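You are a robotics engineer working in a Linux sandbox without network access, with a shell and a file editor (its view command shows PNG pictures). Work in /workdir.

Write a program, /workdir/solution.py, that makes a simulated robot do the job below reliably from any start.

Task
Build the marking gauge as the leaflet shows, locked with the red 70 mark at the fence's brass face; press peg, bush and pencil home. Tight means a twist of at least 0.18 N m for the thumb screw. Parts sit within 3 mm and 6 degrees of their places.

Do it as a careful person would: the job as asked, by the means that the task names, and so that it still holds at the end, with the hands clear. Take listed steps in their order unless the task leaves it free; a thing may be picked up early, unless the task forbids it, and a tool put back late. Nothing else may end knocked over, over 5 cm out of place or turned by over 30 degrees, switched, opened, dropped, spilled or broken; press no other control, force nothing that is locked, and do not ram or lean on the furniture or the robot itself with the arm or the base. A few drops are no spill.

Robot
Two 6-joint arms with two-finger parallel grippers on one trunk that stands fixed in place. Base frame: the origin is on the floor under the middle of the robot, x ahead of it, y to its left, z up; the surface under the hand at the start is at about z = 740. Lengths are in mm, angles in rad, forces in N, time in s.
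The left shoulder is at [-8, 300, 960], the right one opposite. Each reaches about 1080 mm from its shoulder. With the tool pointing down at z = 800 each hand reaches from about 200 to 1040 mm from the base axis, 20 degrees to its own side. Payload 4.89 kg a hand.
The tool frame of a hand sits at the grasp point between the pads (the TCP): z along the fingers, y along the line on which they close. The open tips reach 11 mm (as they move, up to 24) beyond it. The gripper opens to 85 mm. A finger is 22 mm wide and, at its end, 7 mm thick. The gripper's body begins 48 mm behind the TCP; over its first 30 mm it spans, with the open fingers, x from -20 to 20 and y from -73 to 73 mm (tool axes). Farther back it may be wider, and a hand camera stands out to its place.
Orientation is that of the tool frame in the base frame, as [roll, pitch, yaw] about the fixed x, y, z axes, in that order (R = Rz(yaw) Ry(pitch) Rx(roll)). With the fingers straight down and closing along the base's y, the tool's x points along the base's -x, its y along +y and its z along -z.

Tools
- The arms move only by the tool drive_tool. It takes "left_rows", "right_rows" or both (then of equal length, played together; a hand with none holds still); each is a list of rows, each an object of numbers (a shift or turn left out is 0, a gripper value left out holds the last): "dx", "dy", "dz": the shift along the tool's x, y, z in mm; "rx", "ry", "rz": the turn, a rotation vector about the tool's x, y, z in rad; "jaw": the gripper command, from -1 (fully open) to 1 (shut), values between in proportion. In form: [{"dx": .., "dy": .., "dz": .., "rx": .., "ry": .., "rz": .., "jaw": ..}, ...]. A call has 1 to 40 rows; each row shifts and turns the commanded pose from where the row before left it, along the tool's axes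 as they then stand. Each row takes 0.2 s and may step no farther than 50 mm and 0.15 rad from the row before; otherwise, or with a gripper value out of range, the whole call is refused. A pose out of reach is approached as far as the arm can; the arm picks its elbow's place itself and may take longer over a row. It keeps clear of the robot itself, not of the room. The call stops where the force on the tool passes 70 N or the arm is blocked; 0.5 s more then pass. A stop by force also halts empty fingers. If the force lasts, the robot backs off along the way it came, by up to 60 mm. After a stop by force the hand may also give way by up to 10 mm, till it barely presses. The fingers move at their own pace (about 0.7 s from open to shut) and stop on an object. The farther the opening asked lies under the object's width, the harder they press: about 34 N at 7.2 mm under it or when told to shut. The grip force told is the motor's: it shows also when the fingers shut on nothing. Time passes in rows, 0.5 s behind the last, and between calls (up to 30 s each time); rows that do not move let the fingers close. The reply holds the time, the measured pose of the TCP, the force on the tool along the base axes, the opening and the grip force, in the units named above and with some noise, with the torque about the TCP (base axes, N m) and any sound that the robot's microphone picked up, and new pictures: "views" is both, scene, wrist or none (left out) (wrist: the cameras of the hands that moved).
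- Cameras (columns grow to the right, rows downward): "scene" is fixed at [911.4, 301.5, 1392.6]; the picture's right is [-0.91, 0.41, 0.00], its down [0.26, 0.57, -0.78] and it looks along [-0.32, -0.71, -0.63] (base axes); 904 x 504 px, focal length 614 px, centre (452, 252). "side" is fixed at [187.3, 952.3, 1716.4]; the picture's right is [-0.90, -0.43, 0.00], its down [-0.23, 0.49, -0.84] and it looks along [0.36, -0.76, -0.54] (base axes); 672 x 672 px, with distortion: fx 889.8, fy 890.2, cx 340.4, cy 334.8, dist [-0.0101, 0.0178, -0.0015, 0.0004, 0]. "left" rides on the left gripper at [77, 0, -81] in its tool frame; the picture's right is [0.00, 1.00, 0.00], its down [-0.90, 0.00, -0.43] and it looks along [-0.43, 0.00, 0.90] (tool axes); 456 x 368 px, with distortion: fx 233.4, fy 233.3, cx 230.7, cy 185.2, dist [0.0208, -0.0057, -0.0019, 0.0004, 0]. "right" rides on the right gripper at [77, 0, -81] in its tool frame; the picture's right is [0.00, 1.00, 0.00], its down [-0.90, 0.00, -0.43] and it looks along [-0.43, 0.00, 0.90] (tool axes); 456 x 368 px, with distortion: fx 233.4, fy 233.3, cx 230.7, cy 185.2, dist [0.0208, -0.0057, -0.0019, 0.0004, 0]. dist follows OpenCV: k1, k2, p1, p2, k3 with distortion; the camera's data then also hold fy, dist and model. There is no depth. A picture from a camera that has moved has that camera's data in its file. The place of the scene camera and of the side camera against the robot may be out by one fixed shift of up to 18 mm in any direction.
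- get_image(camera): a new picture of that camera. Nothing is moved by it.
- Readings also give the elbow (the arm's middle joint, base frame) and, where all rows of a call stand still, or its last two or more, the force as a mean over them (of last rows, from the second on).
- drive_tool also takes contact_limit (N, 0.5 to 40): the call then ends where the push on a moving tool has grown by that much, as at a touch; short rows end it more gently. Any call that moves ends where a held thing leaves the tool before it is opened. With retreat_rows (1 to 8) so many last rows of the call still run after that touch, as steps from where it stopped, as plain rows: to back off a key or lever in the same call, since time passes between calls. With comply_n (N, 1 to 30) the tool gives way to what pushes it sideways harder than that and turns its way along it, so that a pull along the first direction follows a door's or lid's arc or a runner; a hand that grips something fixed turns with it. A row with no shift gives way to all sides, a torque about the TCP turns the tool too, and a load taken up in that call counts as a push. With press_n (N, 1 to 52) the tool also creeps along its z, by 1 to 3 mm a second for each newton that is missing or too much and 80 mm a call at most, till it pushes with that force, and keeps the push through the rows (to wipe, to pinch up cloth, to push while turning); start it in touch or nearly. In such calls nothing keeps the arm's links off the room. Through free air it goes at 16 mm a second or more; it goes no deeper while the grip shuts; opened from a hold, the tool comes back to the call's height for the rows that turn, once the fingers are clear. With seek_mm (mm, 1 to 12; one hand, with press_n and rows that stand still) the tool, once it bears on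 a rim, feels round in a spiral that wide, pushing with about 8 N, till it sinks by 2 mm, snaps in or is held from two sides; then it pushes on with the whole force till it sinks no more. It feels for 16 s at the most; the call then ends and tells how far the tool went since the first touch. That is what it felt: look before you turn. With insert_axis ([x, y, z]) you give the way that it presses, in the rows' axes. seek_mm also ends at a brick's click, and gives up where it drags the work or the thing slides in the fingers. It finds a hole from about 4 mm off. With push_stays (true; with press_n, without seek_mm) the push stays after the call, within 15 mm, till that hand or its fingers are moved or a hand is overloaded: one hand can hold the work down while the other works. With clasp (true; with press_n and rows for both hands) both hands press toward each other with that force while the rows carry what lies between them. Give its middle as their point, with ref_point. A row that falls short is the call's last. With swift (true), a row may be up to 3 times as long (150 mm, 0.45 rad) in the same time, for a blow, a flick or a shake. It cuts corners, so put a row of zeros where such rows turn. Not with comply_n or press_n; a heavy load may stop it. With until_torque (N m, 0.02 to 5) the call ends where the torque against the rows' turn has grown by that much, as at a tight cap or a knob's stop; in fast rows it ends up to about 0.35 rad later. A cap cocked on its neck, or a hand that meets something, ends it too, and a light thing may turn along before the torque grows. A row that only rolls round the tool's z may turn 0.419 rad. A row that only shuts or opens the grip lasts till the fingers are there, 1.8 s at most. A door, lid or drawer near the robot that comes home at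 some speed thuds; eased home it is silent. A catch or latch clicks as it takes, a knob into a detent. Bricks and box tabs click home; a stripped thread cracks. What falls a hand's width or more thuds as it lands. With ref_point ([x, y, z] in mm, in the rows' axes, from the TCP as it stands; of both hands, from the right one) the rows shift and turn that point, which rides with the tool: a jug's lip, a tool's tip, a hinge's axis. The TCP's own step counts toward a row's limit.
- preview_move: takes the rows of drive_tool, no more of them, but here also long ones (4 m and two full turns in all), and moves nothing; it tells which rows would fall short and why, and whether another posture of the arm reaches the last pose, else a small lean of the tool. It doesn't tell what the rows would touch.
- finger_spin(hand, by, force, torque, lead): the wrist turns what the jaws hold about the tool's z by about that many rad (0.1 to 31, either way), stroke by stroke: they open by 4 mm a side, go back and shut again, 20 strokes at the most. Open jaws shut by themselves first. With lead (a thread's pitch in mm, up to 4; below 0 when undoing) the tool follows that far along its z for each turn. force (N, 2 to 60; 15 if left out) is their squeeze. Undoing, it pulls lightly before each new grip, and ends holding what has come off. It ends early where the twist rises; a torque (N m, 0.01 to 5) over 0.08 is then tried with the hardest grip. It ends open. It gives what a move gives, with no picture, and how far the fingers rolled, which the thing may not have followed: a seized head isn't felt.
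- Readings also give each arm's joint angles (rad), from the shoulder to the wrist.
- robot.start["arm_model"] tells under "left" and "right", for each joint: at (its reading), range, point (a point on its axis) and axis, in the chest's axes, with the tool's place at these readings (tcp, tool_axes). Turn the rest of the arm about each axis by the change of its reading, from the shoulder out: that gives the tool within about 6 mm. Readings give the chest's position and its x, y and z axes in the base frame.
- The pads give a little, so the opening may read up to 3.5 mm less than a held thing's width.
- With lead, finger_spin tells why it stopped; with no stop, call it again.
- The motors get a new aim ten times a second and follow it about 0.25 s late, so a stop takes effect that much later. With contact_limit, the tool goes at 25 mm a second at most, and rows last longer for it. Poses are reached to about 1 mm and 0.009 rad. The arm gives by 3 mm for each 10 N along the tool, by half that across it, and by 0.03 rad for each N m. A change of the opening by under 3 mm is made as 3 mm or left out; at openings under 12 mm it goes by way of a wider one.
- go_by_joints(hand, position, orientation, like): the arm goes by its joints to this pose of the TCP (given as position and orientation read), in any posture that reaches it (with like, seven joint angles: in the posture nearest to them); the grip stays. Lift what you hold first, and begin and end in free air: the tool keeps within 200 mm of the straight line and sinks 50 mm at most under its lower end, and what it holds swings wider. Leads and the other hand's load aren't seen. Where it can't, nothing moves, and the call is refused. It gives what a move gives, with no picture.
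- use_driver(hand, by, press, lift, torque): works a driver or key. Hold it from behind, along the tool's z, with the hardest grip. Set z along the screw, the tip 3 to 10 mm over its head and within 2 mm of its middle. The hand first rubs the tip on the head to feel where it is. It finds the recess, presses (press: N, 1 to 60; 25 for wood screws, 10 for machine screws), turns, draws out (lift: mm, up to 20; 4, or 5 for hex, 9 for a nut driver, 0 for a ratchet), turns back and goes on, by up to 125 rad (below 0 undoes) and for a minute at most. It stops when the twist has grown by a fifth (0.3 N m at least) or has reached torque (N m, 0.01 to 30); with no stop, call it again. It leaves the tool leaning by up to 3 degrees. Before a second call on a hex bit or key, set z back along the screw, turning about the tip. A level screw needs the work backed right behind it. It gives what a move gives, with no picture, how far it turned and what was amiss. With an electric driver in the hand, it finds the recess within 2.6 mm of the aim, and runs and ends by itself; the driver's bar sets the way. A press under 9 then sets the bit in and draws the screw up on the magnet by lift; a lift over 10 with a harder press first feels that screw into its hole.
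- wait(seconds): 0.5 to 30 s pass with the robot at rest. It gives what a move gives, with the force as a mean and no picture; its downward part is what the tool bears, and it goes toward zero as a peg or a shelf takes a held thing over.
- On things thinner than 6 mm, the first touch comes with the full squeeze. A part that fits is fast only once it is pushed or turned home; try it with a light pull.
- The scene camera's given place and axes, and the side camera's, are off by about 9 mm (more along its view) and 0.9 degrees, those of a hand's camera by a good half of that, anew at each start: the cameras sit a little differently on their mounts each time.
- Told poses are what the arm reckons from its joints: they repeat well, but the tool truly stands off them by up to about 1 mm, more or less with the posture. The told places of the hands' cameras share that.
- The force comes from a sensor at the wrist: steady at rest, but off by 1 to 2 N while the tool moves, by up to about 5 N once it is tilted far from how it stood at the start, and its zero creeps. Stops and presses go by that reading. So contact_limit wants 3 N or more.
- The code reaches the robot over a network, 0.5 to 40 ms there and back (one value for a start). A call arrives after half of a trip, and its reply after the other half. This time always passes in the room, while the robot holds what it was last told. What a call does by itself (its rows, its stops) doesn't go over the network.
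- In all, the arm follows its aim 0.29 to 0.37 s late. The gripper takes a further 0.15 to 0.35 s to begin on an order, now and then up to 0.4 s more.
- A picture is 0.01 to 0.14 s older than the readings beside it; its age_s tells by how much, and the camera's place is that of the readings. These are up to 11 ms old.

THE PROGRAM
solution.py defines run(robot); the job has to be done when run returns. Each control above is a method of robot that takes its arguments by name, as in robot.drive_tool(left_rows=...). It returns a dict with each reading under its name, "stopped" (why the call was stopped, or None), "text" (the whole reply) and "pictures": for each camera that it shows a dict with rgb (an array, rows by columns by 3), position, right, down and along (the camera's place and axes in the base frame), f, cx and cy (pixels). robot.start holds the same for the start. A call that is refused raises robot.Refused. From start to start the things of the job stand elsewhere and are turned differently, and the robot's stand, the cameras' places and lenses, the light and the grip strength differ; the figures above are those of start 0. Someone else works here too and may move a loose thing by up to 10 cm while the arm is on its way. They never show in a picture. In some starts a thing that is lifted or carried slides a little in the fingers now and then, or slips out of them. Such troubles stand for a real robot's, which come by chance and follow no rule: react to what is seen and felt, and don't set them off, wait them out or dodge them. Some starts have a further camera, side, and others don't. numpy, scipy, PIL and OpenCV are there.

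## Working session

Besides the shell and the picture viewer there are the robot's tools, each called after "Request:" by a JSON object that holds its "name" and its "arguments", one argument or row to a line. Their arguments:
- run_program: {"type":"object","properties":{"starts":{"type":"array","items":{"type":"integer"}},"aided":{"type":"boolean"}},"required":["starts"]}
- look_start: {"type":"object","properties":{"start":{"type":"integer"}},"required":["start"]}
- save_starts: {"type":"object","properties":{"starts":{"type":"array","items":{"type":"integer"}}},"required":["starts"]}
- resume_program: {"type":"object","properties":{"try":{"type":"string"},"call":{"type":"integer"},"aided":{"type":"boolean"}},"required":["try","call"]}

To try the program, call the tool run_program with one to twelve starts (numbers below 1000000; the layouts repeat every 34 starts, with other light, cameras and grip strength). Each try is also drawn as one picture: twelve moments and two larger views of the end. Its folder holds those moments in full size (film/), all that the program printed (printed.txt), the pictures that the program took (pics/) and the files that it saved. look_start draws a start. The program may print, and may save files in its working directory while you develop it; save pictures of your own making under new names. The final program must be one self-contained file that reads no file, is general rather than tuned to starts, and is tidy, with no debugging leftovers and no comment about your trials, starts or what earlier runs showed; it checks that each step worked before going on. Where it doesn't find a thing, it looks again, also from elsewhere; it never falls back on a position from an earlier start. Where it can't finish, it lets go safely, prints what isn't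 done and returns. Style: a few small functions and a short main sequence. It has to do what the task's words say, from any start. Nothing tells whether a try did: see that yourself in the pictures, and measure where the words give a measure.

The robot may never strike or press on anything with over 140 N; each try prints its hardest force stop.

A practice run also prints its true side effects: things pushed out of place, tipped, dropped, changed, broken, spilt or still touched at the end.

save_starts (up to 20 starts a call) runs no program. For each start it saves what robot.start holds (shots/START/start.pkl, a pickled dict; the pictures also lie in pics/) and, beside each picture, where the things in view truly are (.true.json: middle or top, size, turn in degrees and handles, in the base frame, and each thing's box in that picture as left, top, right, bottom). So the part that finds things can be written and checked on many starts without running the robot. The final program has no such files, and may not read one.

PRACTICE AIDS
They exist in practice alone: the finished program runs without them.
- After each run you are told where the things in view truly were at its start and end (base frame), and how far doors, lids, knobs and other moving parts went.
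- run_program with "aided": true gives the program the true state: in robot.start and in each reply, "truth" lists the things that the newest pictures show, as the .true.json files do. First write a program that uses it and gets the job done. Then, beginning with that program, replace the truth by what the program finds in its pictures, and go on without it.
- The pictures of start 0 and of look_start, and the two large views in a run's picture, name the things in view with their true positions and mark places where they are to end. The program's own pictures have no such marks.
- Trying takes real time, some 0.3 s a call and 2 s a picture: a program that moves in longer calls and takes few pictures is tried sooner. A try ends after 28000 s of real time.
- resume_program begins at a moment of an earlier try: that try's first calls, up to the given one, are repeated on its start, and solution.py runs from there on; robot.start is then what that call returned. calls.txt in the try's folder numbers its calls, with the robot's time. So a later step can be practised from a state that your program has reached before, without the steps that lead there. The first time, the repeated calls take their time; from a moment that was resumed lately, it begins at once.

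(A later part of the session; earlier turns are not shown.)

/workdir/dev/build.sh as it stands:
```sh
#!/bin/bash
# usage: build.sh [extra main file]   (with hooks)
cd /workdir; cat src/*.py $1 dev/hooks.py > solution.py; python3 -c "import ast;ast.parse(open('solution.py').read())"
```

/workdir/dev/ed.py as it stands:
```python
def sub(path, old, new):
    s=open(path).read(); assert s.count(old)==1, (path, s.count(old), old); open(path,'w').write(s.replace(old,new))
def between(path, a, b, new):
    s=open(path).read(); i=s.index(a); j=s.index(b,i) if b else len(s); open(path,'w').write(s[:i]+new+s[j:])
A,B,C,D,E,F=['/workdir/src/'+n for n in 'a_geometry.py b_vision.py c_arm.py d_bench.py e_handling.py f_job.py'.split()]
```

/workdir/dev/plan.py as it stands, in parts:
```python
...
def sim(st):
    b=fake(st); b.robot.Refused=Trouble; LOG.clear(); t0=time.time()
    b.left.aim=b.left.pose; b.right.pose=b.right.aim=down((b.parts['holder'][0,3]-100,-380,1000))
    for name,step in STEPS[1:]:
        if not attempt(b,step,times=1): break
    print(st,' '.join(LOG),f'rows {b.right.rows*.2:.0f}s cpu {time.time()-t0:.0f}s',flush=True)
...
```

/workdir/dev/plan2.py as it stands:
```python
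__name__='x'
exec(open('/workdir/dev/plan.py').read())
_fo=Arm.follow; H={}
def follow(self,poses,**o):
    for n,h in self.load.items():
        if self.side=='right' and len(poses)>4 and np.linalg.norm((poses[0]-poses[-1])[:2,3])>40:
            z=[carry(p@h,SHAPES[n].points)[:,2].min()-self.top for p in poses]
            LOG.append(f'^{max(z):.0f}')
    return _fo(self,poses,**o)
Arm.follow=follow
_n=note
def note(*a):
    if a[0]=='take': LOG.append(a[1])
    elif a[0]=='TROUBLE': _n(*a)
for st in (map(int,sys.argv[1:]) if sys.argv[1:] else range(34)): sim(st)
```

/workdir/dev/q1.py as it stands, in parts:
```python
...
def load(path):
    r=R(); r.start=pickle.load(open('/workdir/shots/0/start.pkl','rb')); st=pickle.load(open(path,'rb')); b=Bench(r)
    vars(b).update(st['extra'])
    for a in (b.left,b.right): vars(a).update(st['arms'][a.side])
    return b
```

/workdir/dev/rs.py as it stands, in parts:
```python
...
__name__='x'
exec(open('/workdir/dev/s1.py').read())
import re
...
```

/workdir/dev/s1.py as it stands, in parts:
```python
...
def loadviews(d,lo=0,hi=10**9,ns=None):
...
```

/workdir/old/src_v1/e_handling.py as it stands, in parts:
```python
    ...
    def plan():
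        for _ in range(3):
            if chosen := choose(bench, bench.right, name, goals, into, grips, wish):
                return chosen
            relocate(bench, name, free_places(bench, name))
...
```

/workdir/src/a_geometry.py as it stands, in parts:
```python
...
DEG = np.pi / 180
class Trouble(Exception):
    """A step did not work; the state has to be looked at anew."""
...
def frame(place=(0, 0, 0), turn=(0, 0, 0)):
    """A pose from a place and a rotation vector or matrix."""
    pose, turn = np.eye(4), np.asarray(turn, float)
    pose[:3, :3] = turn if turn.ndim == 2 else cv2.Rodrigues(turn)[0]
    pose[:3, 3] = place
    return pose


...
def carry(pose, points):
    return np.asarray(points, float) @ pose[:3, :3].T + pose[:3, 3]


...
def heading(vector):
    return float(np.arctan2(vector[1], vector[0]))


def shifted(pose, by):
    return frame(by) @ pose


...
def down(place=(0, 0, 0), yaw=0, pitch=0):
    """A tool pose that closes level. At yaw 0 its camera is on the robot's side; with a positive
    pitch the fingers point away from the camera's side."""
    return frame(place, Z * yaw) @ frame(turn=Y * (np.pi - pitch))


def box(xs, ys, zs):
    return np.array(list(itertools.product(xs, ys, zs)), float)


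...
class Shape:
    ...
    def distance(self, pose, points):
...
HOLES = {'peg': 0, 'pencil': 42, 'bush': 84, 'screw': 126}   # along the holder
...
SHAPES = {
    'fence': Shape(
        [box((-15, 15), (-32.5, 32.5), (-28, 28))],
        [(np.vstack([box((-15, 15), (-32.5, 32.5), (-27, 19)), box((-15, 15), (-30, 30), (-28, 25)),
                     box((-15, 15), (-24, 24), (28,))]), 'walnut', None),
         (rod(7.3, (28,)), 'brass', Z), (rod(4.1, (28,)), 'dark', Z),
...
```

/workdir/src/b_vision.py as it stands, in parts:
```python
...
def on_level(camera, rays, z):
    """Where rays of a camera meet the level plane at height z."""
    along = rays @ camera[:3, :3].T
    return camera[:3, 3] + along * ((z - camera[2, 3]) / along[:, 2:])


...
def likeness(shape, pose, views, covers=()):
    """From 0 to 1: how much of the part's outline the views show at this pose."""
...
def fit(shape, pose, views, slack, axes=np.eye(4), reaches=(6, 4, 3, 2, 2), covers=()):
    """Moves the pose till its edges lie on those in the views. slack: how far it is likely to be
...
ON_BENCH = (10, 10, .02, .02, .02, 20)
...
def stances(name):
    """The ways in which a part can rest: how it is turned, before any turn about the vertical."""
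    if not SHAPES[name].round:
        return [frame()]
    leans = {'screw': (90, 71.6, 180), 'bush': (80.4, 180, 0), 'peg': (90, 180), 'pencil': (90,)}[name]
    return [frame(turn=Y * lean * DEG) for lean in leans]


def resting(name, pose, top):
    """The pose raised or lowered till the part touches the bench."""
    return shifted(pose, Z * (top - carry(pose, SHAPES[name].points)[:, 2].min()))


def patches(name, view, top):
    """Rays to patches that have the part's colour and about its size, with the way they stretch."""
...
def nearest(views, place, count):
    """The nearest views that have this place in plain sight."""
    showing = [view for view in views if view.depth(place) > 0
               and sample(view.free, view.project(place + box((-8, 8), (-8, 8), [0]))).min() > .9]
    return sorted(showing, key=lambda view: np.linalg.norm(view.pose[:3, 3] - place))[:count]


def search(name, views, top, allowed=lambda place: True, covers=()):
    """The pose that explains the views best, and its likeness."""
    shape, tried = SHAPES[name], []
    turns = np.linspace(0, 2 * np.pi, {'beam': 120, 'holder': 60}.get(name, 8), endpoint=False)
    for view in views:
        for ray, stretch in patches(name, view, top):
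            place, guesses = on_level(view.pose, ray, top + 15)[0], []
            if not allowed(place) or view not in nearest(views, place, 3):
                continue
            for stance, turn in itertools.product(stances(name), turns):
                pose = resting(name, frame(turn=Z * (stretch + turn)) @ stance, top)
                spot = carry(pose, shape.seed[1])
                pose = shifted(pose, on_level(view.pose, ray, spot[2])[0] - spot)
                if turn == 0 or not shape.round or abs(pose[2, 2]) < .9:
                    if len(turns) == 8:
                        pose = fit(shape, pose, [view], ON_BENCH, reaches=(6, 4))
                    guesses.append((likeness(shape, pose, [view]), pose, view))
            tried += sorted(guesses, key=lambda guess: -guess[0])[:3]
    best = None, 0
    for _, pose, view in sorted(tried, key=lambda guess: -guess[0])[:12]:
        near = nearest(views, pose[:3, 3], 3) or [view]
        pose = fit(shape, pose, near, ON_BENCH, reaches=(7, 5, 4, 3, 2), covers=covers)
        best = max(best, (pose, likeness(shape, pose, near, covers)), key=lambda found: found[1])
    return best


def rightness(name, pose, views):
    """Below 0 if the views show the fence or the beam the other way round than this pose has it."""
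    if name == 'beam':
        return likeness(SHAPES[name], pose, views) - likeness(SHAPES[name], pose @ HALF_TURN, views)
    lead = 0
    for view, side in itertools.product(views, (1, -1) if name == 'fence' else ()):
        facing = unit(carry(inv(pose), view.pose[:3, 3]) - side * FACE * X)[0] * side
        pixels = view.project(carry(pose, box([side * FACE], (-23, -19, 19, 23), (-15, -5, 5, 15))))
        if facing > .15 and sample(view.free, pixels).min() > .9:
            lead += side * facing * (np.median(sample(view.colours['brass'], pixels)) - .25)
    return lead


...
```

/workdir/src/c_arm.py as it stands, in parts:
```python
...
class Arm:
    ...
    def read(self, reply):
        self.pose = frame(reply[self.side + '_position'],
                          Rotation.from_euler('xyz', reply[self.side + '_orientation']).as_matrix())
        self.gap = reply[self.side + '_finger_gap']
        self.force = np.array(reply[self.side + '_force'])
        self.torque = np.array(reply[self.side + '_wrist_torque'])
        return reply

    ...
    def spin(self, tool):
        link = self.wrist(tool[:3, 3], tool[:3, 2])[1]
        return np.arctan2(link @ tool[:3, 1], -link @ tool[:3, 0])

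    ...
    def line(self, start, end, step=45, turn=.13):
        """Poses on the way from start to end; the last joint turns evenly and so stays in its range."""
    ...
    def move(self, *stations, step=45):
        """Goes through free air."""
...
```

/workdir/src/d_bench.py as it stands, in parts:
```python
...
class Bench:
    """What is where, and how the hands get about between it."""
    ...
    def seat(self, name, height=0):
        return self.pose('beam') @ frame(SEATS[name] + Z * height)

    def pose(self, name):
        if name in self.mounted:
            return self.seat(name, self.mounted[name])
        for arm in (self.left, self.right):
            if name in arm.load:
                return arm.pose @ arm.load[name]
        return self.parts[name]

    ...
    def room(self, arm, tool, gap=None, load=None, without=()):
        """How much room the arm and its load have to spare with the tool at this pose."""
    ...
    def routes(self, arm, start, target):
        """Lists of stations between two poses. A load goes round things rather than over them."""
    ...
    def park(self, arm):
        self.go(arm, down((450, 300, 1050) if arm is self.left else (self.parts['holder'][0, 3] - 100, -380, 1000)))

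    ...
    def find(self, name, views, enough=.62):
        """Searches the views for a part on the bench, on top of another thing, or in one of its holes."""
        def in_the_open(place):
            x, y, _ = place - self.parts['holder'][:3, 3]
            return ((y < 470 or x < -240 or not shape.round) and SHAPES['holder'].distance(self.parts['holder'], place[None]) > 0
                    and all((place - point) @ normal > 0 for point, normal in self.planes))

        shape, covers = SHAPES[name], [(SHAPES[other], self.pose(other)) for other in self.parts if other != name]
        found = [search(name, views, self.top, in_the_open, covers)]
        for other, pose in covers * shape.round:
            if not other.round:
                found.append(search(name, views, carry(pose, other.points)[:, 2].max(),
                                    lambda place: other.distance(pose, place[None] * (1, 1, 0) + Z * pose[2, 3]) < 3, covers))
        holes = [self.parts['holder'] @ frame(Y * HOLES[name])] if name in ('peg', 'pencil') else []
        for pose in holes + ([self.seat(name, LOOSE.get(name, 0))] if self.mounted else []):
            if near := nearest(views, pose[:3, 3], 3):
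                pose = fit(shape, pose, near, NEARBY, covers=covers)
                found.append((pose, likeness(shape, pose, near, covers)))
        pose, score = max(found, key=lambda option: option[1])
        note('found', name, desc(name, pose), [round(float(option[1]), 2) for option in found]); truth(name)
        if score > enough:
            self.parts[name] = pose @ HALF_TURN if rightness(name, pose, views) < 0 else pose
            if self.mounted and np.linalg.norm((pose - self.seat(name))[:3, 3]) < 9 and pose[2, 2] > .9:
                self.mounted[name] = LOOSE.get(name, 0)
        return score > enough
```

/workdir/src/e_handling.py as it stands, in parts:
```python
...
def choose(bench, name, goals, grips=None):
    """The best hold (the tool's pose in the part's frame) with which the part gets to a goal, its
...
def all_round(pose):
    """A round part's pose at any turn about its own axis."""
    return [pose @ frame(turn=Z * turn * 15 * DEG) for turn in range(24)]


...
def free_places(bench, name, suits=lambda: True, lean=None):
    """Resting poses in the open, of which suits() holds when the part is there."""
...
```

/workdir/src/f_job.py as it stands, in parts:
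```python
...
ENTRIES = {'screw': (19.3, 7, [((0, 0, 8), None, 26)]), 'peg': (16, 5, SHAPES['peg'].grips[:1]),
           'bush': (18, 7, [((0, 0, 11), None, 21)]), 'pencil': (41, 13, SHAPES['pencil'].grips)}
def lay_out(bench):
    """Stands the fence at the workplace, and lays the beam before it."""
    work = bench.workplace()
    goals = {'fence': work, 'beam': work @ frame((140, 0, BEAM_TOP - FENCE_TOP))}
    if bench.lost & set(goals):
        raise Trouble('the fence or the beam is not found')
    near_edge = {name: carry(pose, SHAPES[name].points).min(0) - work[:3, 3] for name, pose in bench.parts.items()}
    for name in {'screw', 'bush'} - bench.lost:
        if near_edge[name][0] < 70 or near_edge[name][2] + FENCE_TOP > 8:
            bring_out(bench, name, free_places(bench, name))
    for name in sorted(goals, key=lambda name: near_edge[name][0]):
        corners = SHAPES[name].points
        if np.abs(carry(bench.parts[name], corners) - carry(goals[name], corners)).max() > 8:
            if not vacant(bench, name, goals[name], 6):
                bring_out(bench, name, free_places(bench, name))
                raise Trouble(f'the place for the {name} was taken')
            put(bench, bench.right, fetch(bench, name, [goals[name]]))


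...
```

View /tmp/a.png

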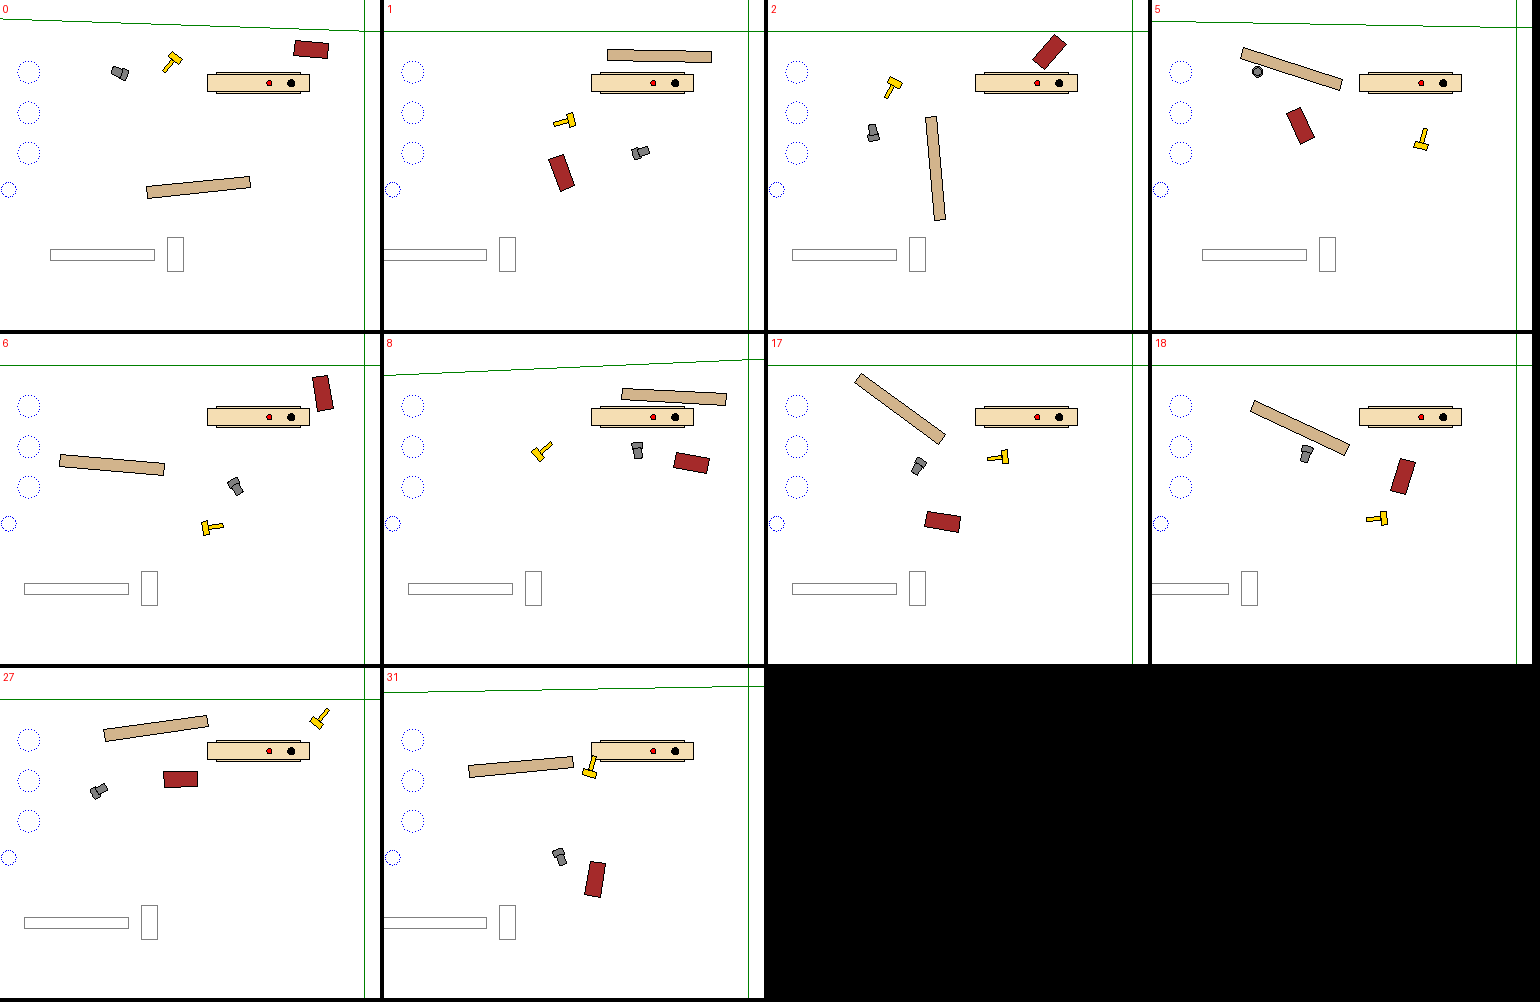

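```bash
cd /workdir && cat > /tmp/e.py <<'E'
exec(open('dev/ed.py').read())
between(D,"    def routes(self","    def park(",'''    def routes(self, arm, start, target):
        """Lists of stations between two poses, the lowest first. A load goes round things rather than over them."""
        x, y = self.parts['holder'][:2, 3]
        corners = box(np.r_[start[0, 3], x - np.arange(20, 400, 60)], y + np.arange(0, 480, 60), [0])
        corners = sorted(corners, key=lambda corner: cdist([corner], [start[:3, 3], target[:3, 3]]).sum())
        turns = [[start], [target], [start, target]] if arm.load else []
        detours = [[frame(corner, pose[:3, :3]) for pose in poses] for corner in corners for poses in turns]
        middle = down((x - 250, -230 * arm.inward, 0), arm.inward * 30 * DEG)
        yield []
        for ways in ([[], *detours], [[middle]]):
            for rise, way in itertools.product((0, 20, 45, 80, 120), ways):
                level = max(start[2, 3], target[2, 3]) + rise
                yield [shifted(pose, Z * (level - pose[2, 3])) for pose in (start, *way, target)]

    def go(self, arm, target):
        """Takes the tool to the target by the lowest free way."""
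        start = arm.aim
        ends = min(self.room(arm, start), self.room(arm, target))
        for need in (min(7 if arm.load else 12, ends - 1), min(3, ends - 3)):
            for route in self.routes(arm, start, target):
                stations = [start, *route, target]
                if all(self.room(arm, pose) > need for a, b in zip(stations, stations[1:]) for pose in arm.line(a, b, 15)):
                    return arm.move(*stations[1:], step=22 if arm.load else 45)
        raise Trouble(f'no free way for the {arm.side} arm')

''')
E
python3 /tmp/e.py; export OMP_NUM_THREADS=1; timeout 570 python3 dev/plan2.py 0 1 2 5 6 8 17 18 27 31 23 21 15
```

```text
0 beam ^18 fence ^18 fence beam screw ^76 peg ^64 bush ^72 pencil ^67 rows 284s cpu 4s
1 fence ^18 beam ^38 fence beam screw ^76 peg ^65 bush ^57 pencil ^67 rows 287s cpu 7s
2 beam ^18 fence ^18 fence beam screw ^76 peg ^65 bush ^18 bush ^70 pencil ^67 rows 306s cpu 5s
5 fence ^18 beam ^38 fence beam screw ^76 peg ^64 bush ^24 bush ^57 pencil ^67 rows 293s cpu 15s
6 beam ^18 fence ^38 fence beam screw ^96 peg ^65 bush ^57 pencil ^67 rows 293s cpu 6s
8 fence ^18 beam ^63 fence beam screw ^94 peg ^65 bush ^18 bush ^57 pencil ^67 rows 300s cpu 11s
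17 fence ^18 beam ^38 fence beam screw ^18 screw ^96 peg ^65 bush ^57 pencil ^67 rows 289s cpu 7s
18 fence ^18 beam ^98 fence beam screw ^18 screw ^99 peg ^65 bush ^57 pencil ^67 rows 300s cpu 20s
27 fence ^18 beam ^38 fence beam screw ^96 peg ^65 bush ^68 pencil ^67 rows 284s cpu 6s
31 fence ^18 beam ^98 fence beam screw ^76 peg ^65 bush ^57 pencil ^67 rows 273s cpu 20s
23 beam ^18 fence ^18 fence beam screw ^18 screw ^99 peg ^64 bush ^62 pencil ^67 rows 296s cpu 6s
21 fence ^18 beam ^18 fence beam screw ^88 peg ^64 bush ^18 bush ^70 pencil ^67 rows 304s cpu 7s
15 fence ^18 beam ^18 fence beam screw ^18 screw ^99 peg ^64 bush ^18 bush ^57 pencil ^67 rows 302s cpu 6s
```

```bash
cd /workdir && cat > /tmp/t.py <<'E'
__name__='x'
exec(open('/workdir/dev/plan.py').read())
_go=Bench.go
def go(self,arm,target):
    if 'beam' in arm.load:
        start=arm.aim; print('start',start[:3,3],start[:3,2]*10,heading(start[:3,0])/DEG,arm.spin(start),'target',target[:3,3],heading(target[:3,0])/DEG,arm.spin(target),self.room(arm,start),self.room(arm,target))
        for k,route in zip(range(60),self.routes(arm,start,target)):
            st=[start,*route,target]
            rs=[[round(min(self.room(arm,p) for p in arm.line(a,b,15)))] for a,b in zip(st,st[1:])]
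            if k%4==0: print(k,[p[:2,3].round() for p in route[1:-1]],sum(rs,[]))
        raise SystemExit
    return _go(self,arm,target)
Bench.go=go
sim(int(sys.argv[1]))
E
python3 /tmp/t.py 31
```

```text
start [ 755.  -257.   784.9] [  0.   0. -10.] -85.0 -1.616384020886978 target [455.  -90.  785.4] -90.00000000000001 -1.138007439574468 16.0 16.5
0 [] [2]
4 [array([ 585., -193.]), array([ 585., -193.])] [16, 16, 16, -3, 16]
8 [array([ 585., -133.])] [16, -3, -1, 16]
12 [array([ 645., -133.])] [16, -6, -5, 16]
16 [array([ 525., -193.]), array([ 525., -193.])] [16, 4, 11, -11, 16]
20 [array([ 645., -253.])] [16, 16, -5, 16]
24 [array([ 525., -133.])] [16, 15, 1, 16]
28 [array([ 705., -193.]), array([ 705., -193.])] [16, 16, 16, -4, 16]
32 [array([ 525., -253.])] [16, -5, -16, 16]
36 [array([ 705., -253.])] [16, 16, -1, 16]
40 [array([ 465., -193.]), array([ 465., -193.])] [16, -13, -12, -15, 16]
44 [array([ 465., -133.])] [16, -14, -6, 16]
48 [array([ 645., -313.])] [16, 3, -10, 16]
52 [array([ 755., -193.]), array([ 755., -193.])] [16, 16, 16, -6, 16]
56 [array([ 765., -193.])] [16, 16, -5, 16]
```

```bash
cd /workdir && cat > /tmp/e.py <<'E'
exec(open('dev/ed.py').read())
sub(F,"    for name in sorted(goals, key=lambda name: near_edge[name][0]):","    for name in ('fence', 'beam') if near_edge['fence'][0] < 70 else ('beam', 'fence'):")
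E
python3 /tmp/e.py; export OMP_NUM_THREADS=1; timeout 570 python3 dev/plan2.py
```

```text
0 beam ^18 fence ^18 fence beam screw ^76 peg ^64 bush ^72 pencil ^67 rows 284s cpu 4s
1 beam ^38 fence ^18 fence beam screw ^76 peg ^65 bush ^57 pencil ^67 rows 286s cpu 7s
2 beam ^18 fence ^18 fence beam screw ^76 peg ^65 bush ^18 bush ^70 pencil ^67 rows 306s cpu 5s
3 bush ^34 beam ^18 fence ^18 fence beam screw ^76 peg ^65 bush ^72 pencil ^67 rows 312s cpu 3s
4 beam ^18 fence ^18 fence beam screw ^76 peg ^65 bush ^72 pencil ^67 rows 278s cpu 3s
5 beam ^63 fence ^18 fence beam screw ^76 peg ^64 bush ^24 bush ^57 pencil ^67 rows 302s cpu 19s
6 beam ^18 fence ^38 fence beam screw ^96 peg ^65 bush ^57 pencil ^67 rows 293s cpu 6s
7 beam ^18 fence ^18 fence beam screw ^76 peg ^64 bush ^18 bush ^57 pencil ^67 rows 283s cpu 4s
8 beam ^63 fence ^18 fence beam screw ^94 peg ^65 bush ^18 bush ^57 pencil ^67 rows 300s cpu 11s
9 beam ^18 fence ^18 fence beam screw ^99 peg ^64 bush ^57 pencil ^67 rows 273s cpu 3s
10 beam ^18 fence ^18 fence beam screw ^99 peg ^64 bush ^72 pencil ^67 rows 283s cpu 4s
11 beam ^18 fence ^18 fence beam screw ^99 peg ^65 bush ^57 pencil ^67 rows 285s cpu 2s
12 beam ^18 fence ^18 fence beam screw ^76 peg ^65 bush ^18 bush ^57 pencil ^67 rows 295s cpu 3s
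13 beam ^18 fence ^18 fence beam screw ^18 screw ^99 peg ^65 bush ^72 pencil ^67 rows 306s cpu 4s
14 beam ^18 fence ^18 fence beam screw ^76 peg ^64 bush ^18 bush ^57 pencil ^67 rows 287s cpu 4s
15 fence ^18 beam ^18 fence beam screw ^18 screw ^99 peg ^64 bush ^18 bush ^57 pencil ^67 rows 302s cpu 5s
16 beam ^18 fence ^18 fence beam screw ^76 peg ^64 bush ^57 pencil ^67 rows 270s cpu 3s
17 beam ^38 fence ^18 fence beam screw ^18 screw ^96 peg ^65 bush ^57 pencil ^67 rows 292s cpu 7s
18 beam ^38 fence ^18 fence beam screw ^18 screw ^99 peg ^65 bush ^57 pencil ^67 rows 301s cpu 6s
19 beam ^18 fence ^18 fence beam screw ^76 peg ^65 bush ^57 pencil ^67 rows 281s cpu 3s
20 beam ^18 fence ^18 fence beam screw ^18 screw ^99 peg ^65 bush ^57 pencil ^67 rows 307s cpu 6s
21 beam ^18 fence ^18 fence beam screw ^88 peg ^64 bush ^18 bush ^70 pencil ^67 rows 306s cpu 6s
22 beam ^18 fence ^18 fence beam screw ^76 peg ^64 bush ^18 bush ^57 pencil ^67 rows 285s cpu 5s
23 beam ^18 fence ^18 fence beam screw ^18 screw ^99 peg ^64 bush ^62 pencil ^67 rows 296s cpu 6s
24 beam ^18 fence ^18 fence beam screw ^76 peg ^65 bush ^57 pencil ^67 rows 278s cpu 3s
25 beam ^18 fence ^18 fence beam screw ^76 peg ^64 bush ^57 pencil ^67 rows 276s cpu 4s
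26 beam ^18 fence ^18 fence beam screw ^76 peg ^65 bush ^67 pencil ^67 rows 274s cpu 4s
27 beam ^98 fence ^18 fence beam screw ^96 peg ^65 bush ^68 pencil ^67 rows 287s cpu 13s
28 beam ^18 fence ^18 fence beam screw ^18 screw ^99 peg ^64 bush ^72 pencil ^67 rows 293s cpu 5s
29 beam ^18 fence ^18 fence beam screw ^21 screw ^99 peg ^65 bush ^72 pencil ^67 rows 309s cpu 5s
30 beam ^18 fence ^18 fence beam screw ^76 peg ^64 bush ^57 pencil ^67 rows 280s cpu 4s
31 fence ^18 beam ^98 fence beam screw ^76 peg ^65 bush ^57 pencil ^67 rows 273s cpu 21s
32 beam ^18 fence ^18 fence beam screw ^18 screw ^93 peg ^65 bush ^18 bush ^70 pencil ^67 rows 318s cpu 5s
33 beam ^38 fence ^18 fence beam screw ^76 peg ^65 bush ^19 bush ^72 pencil ^67 rows 306s cpu 10s
```

```bash
cd /workdir && cat > /tmp/e.py <<'E'
exec(open('dev/ed.py').read())
between(B,"def search(","def rightness",'''def search(name, views, top, trust=lambda place: 1, covers=()):
    """The pose that explains the views best, and its likeness, weighted by the trust in its place."""
    shape, tried = SHAPES[name], []
    turns = np.linspace(0, 2 * np.pi, {'beam': 120, 'holder': 60}.get(name, 8), endpoint=False)
    for view in views:
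        for ray, stretch in patches(name, view, top):
            place, guesses = on_level(view.pose, ray, top + 15)[0], []
            weight = trust(place)
            if not weight or view not in nearest(views, place, 3):
                continue
            for stance, turn in itertools.product(stances(name), turns):
                pose = resting(name, frame(turn=Z * (stretch + turn)) @ stance, top)
                seed = carry(pose, shape.seed[1])
                pose = shifted(pose, on_level(view.pose, ray, seed[2])[0] - seed)
                if turn == 0 or not shape.round or abs(pose[2, 2]) < .9:
                    if len(turns) == 8:
                        pose = fit(shape, pose, [view], ON_BENCH, reaches=(6, 4))
                    guesses.append((weight * likeness(shape, pose, [view]), weight, pose, view))
            tried += sorted(guesses, key=lambda guess: -guess[0])[:3]
    best = None, 0
    for _, weight, pose, view in sorted(tried, key=lambda guess: -guess[0])[:12]:
        near = nearest(views, pose[:3, 3], 3) or [view]
        pose = fit(shape, pose, near, ON_BENCH, reaches=(7, 5, 4, 3, 2), covers=covers)
        best = max(best, (pose, weight * likeness(shape, pose, near, covers)), key=lambda found: found[1])
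    return best


''')
between(D,"        def in_the_open(place):","        for other, pose in covers","""        def trust(place):
            x, y, _ = place - holder[:3, 3]
            if SHAPES['holder'].distance(holder, place[None]) < 0 or any((place - at) @ out < 0 for at, out in self.planes):
                return 0
            return .75 if y > 470 and x > -240 and shape.round else 1   # the other things hold look-alikes

        shape, holder = SHAPES[name], self.parts['holder']
        covers = [(SHAPES[other], self.pose(other)) for other in self.parts if other != name]
        found = [search(name, views, self.top, trust, covers)]
""")
sub(D,"holes = [self.parts['holder'] @ frame(Y * HOLES[name])]","holes = [holder @ frame(Y * HOLES[name])]")
E
python3 /tmp/e.py; cat dev/q1.py; cat > /tmp/t.py <<'E'
__name__='x'
exec(open('/workdir/dev/q1.py').read())
E
sed -n 1,200p src/d_bench.py | sed -n '/def find/,$p'
```

```text
# planner debugging on a saved state
__name__='x'
exec(open('/workdir/dev/fake.py').read())
def load(path):
    r=R(); r.start=pickle.load(open('/workdir/shots/0/start.pkl','rb')); st=pickle.load(open(path,'rb')); b=Bench(r)
    vars(b).update(st['extra'])
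    for a in (b.left,b.right): vars(a).update(st['arms'][a.side])
    return b
    def find(self, name, views, enough=.62):
        """Searches the views for a part on the bench, on top of another thing, or in one of its holes."""
        def trust(place):
            x, y, _ = place - holder[:3, 3]
            if SHAPES['holder'].distance(holder, place[None]) < 0 or any((place - at) @ out < 0 for at, out in self.planes):
                return 0
            return .75 if y > 470 and x > -240 and shape.round else 1   # the other things hold look-alikes

        shape, holder = SHAPES[name], self.parts['holder']
        covers = [(SHAPES[other], self.pose(other)) for other in self.parts if other != name]
        found = [search(name, views, self.top, trust, covers)]
        for other, pose in covers * shape.round:
            if not other.round:
                found.append(search(name, views, carry(pose, other.points)[:, 2].max(),
                                    lambda place: other.distance(pose, place[None] * (1, 1, 0) + Z * pose[2, 3]) < 3, covers))
        holes = [holder @ frame(Y * HOLES[name])] if name in ('peg', 'pencil') else []
        for pose in holes + ([self.seat(name, LOOSE.get(name, 0))] if self.mounted else []):
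            if near := nearest(views, pose[:3, 3], 3):
                pose = fit(shape, pose, near, NEARBY, covers=covers)
                found.append((pose, likeness(shape, pose, near, covers)))
        pose, score = max(found, key=lambda option: option[1])
        note('found', name, desc(name, pose), [round(float(option[1]), 2) for option in found]); truth(name)
        if score > enough:
            self.parts[name] = pose @ HALF_TURN if rightness(name, pose, views) < 0 else pose
            if self.mounted and np.linalg.norm((pose - self.seat(name))[:3, 3]) < 9 and pose[2, 2] > .9:
                self.mounted[name] = LOOSE.get(name, 0)
        return score > enough
```

```bash
cd /workdir && cat > /tmp/t.py <<'E'
__name__='x'
exec(open('/workdir/dev/s1.py').read()); exec(open('/workdir/dev/q1.py').read())
def truth(*a): pass
b=load('runs/035_start45/step1.state')
for lo,hi in((199,226),(199,244)):
    V=loadviews('runs/035_start45',lo,hi)
    for n in ('screw',): b.find(n,V)
s=b.parts['screw']
b.right.pose=b.right.aim=down((500,-300,950)); b.right.load={}
t=time.time(); print(choose(b,'screw',all_round(b.seat('screw',7)),ENTRIES['screw'][2]) is not None, choose(b,'screw',free_places(b,'screw')) is not None,time.time()-t)
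# look-alikes: search the clutter only
for d in sorted(glob.glob('runs/032_*'))[:8]:
    b=load(d+'/step0.state'); V=loadviews(d,30,60); V=[v for v in V if v.e['side']=='right'][-9:]
    h=b.parts['holder']
    print(d,[(n,round(float(search(n,V,b.top,lambda p:(p-h[:3,3])[1]>470 and (p-h[:3,3])[0]>-240)[1]),2)) for n in ('screw','bush','peg','pencil','fence','beam')])
E
export OMP_NUM_THREADS=1; python3 /tmp/t.py
```

```text
found screw [ 573.2 -112.2  750.4] yaw -62.8 tilt 71.6 [0.7, 0.0, 0.0, 0.36, 0.14]
found screw [ 573.3 -112.1  750.4] yaw -62.8 tilt 71.6 [0.7, 0.0, 0.12, 0.28, 0.18]
False True 1.0411643981933594
runs/032_start34 [('screw', 0.0), ('bush', 0.5), ('peg', 0.75), ('pencil', 0.0), ('fence', 0.36), ('beam', 0.44)]
runs/032_start36 [('screw', 0.0), ('bush', 0.52), ('peg', 0.7), ('pencil', 0.0), ('fence', 0.0), ('beam', 0.48)]
runs/032_start38 [('screw', 0.36), ('bush', 0.63), ('peg', 0.74), ('pencil', 0.0), ('fence', 0.38), ('beam', 0.39)]
runs/032_start40 [('screw', 0.0), ('bush', 0.0), ('peg', 0.7), ('pencil', 0.0), ('fence', 0.0), ('beam', 0.63)]
runs/032_start41 [('screw', 0.34), ('bush', 0.5), ('peg', 0.64), ('pencil', 0.0), ('fence', 0.38), ('beam', 0.48)]
runs/032_start43 [('screw', 0.35), ('bush', 0.0), ('peg', 0.65), ('pencil', 0.0), ('fence', 0.39), ('beam', 0.48)]
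runs/032_start44 [('screw', 0.0), ('bush', 0.44), ('peg', 0.79), ('pencil', 0.0), ('fence', 0.0), ('beam', 0.35)]
runs/032_start46 [('screw', 0.0), ('bush', 0.51), ('peg', 0.67), ('pencil', 0.0), ('fence', 0.0), ('beam', 0.44)]
```

```bash
cd /workdir && sed -i 's/return .75 if y > 470/return .68 if y > 470/' src/d_bench.py && dev/build.sh && cp -r src old/src_v4
```

```text
(no output)
```

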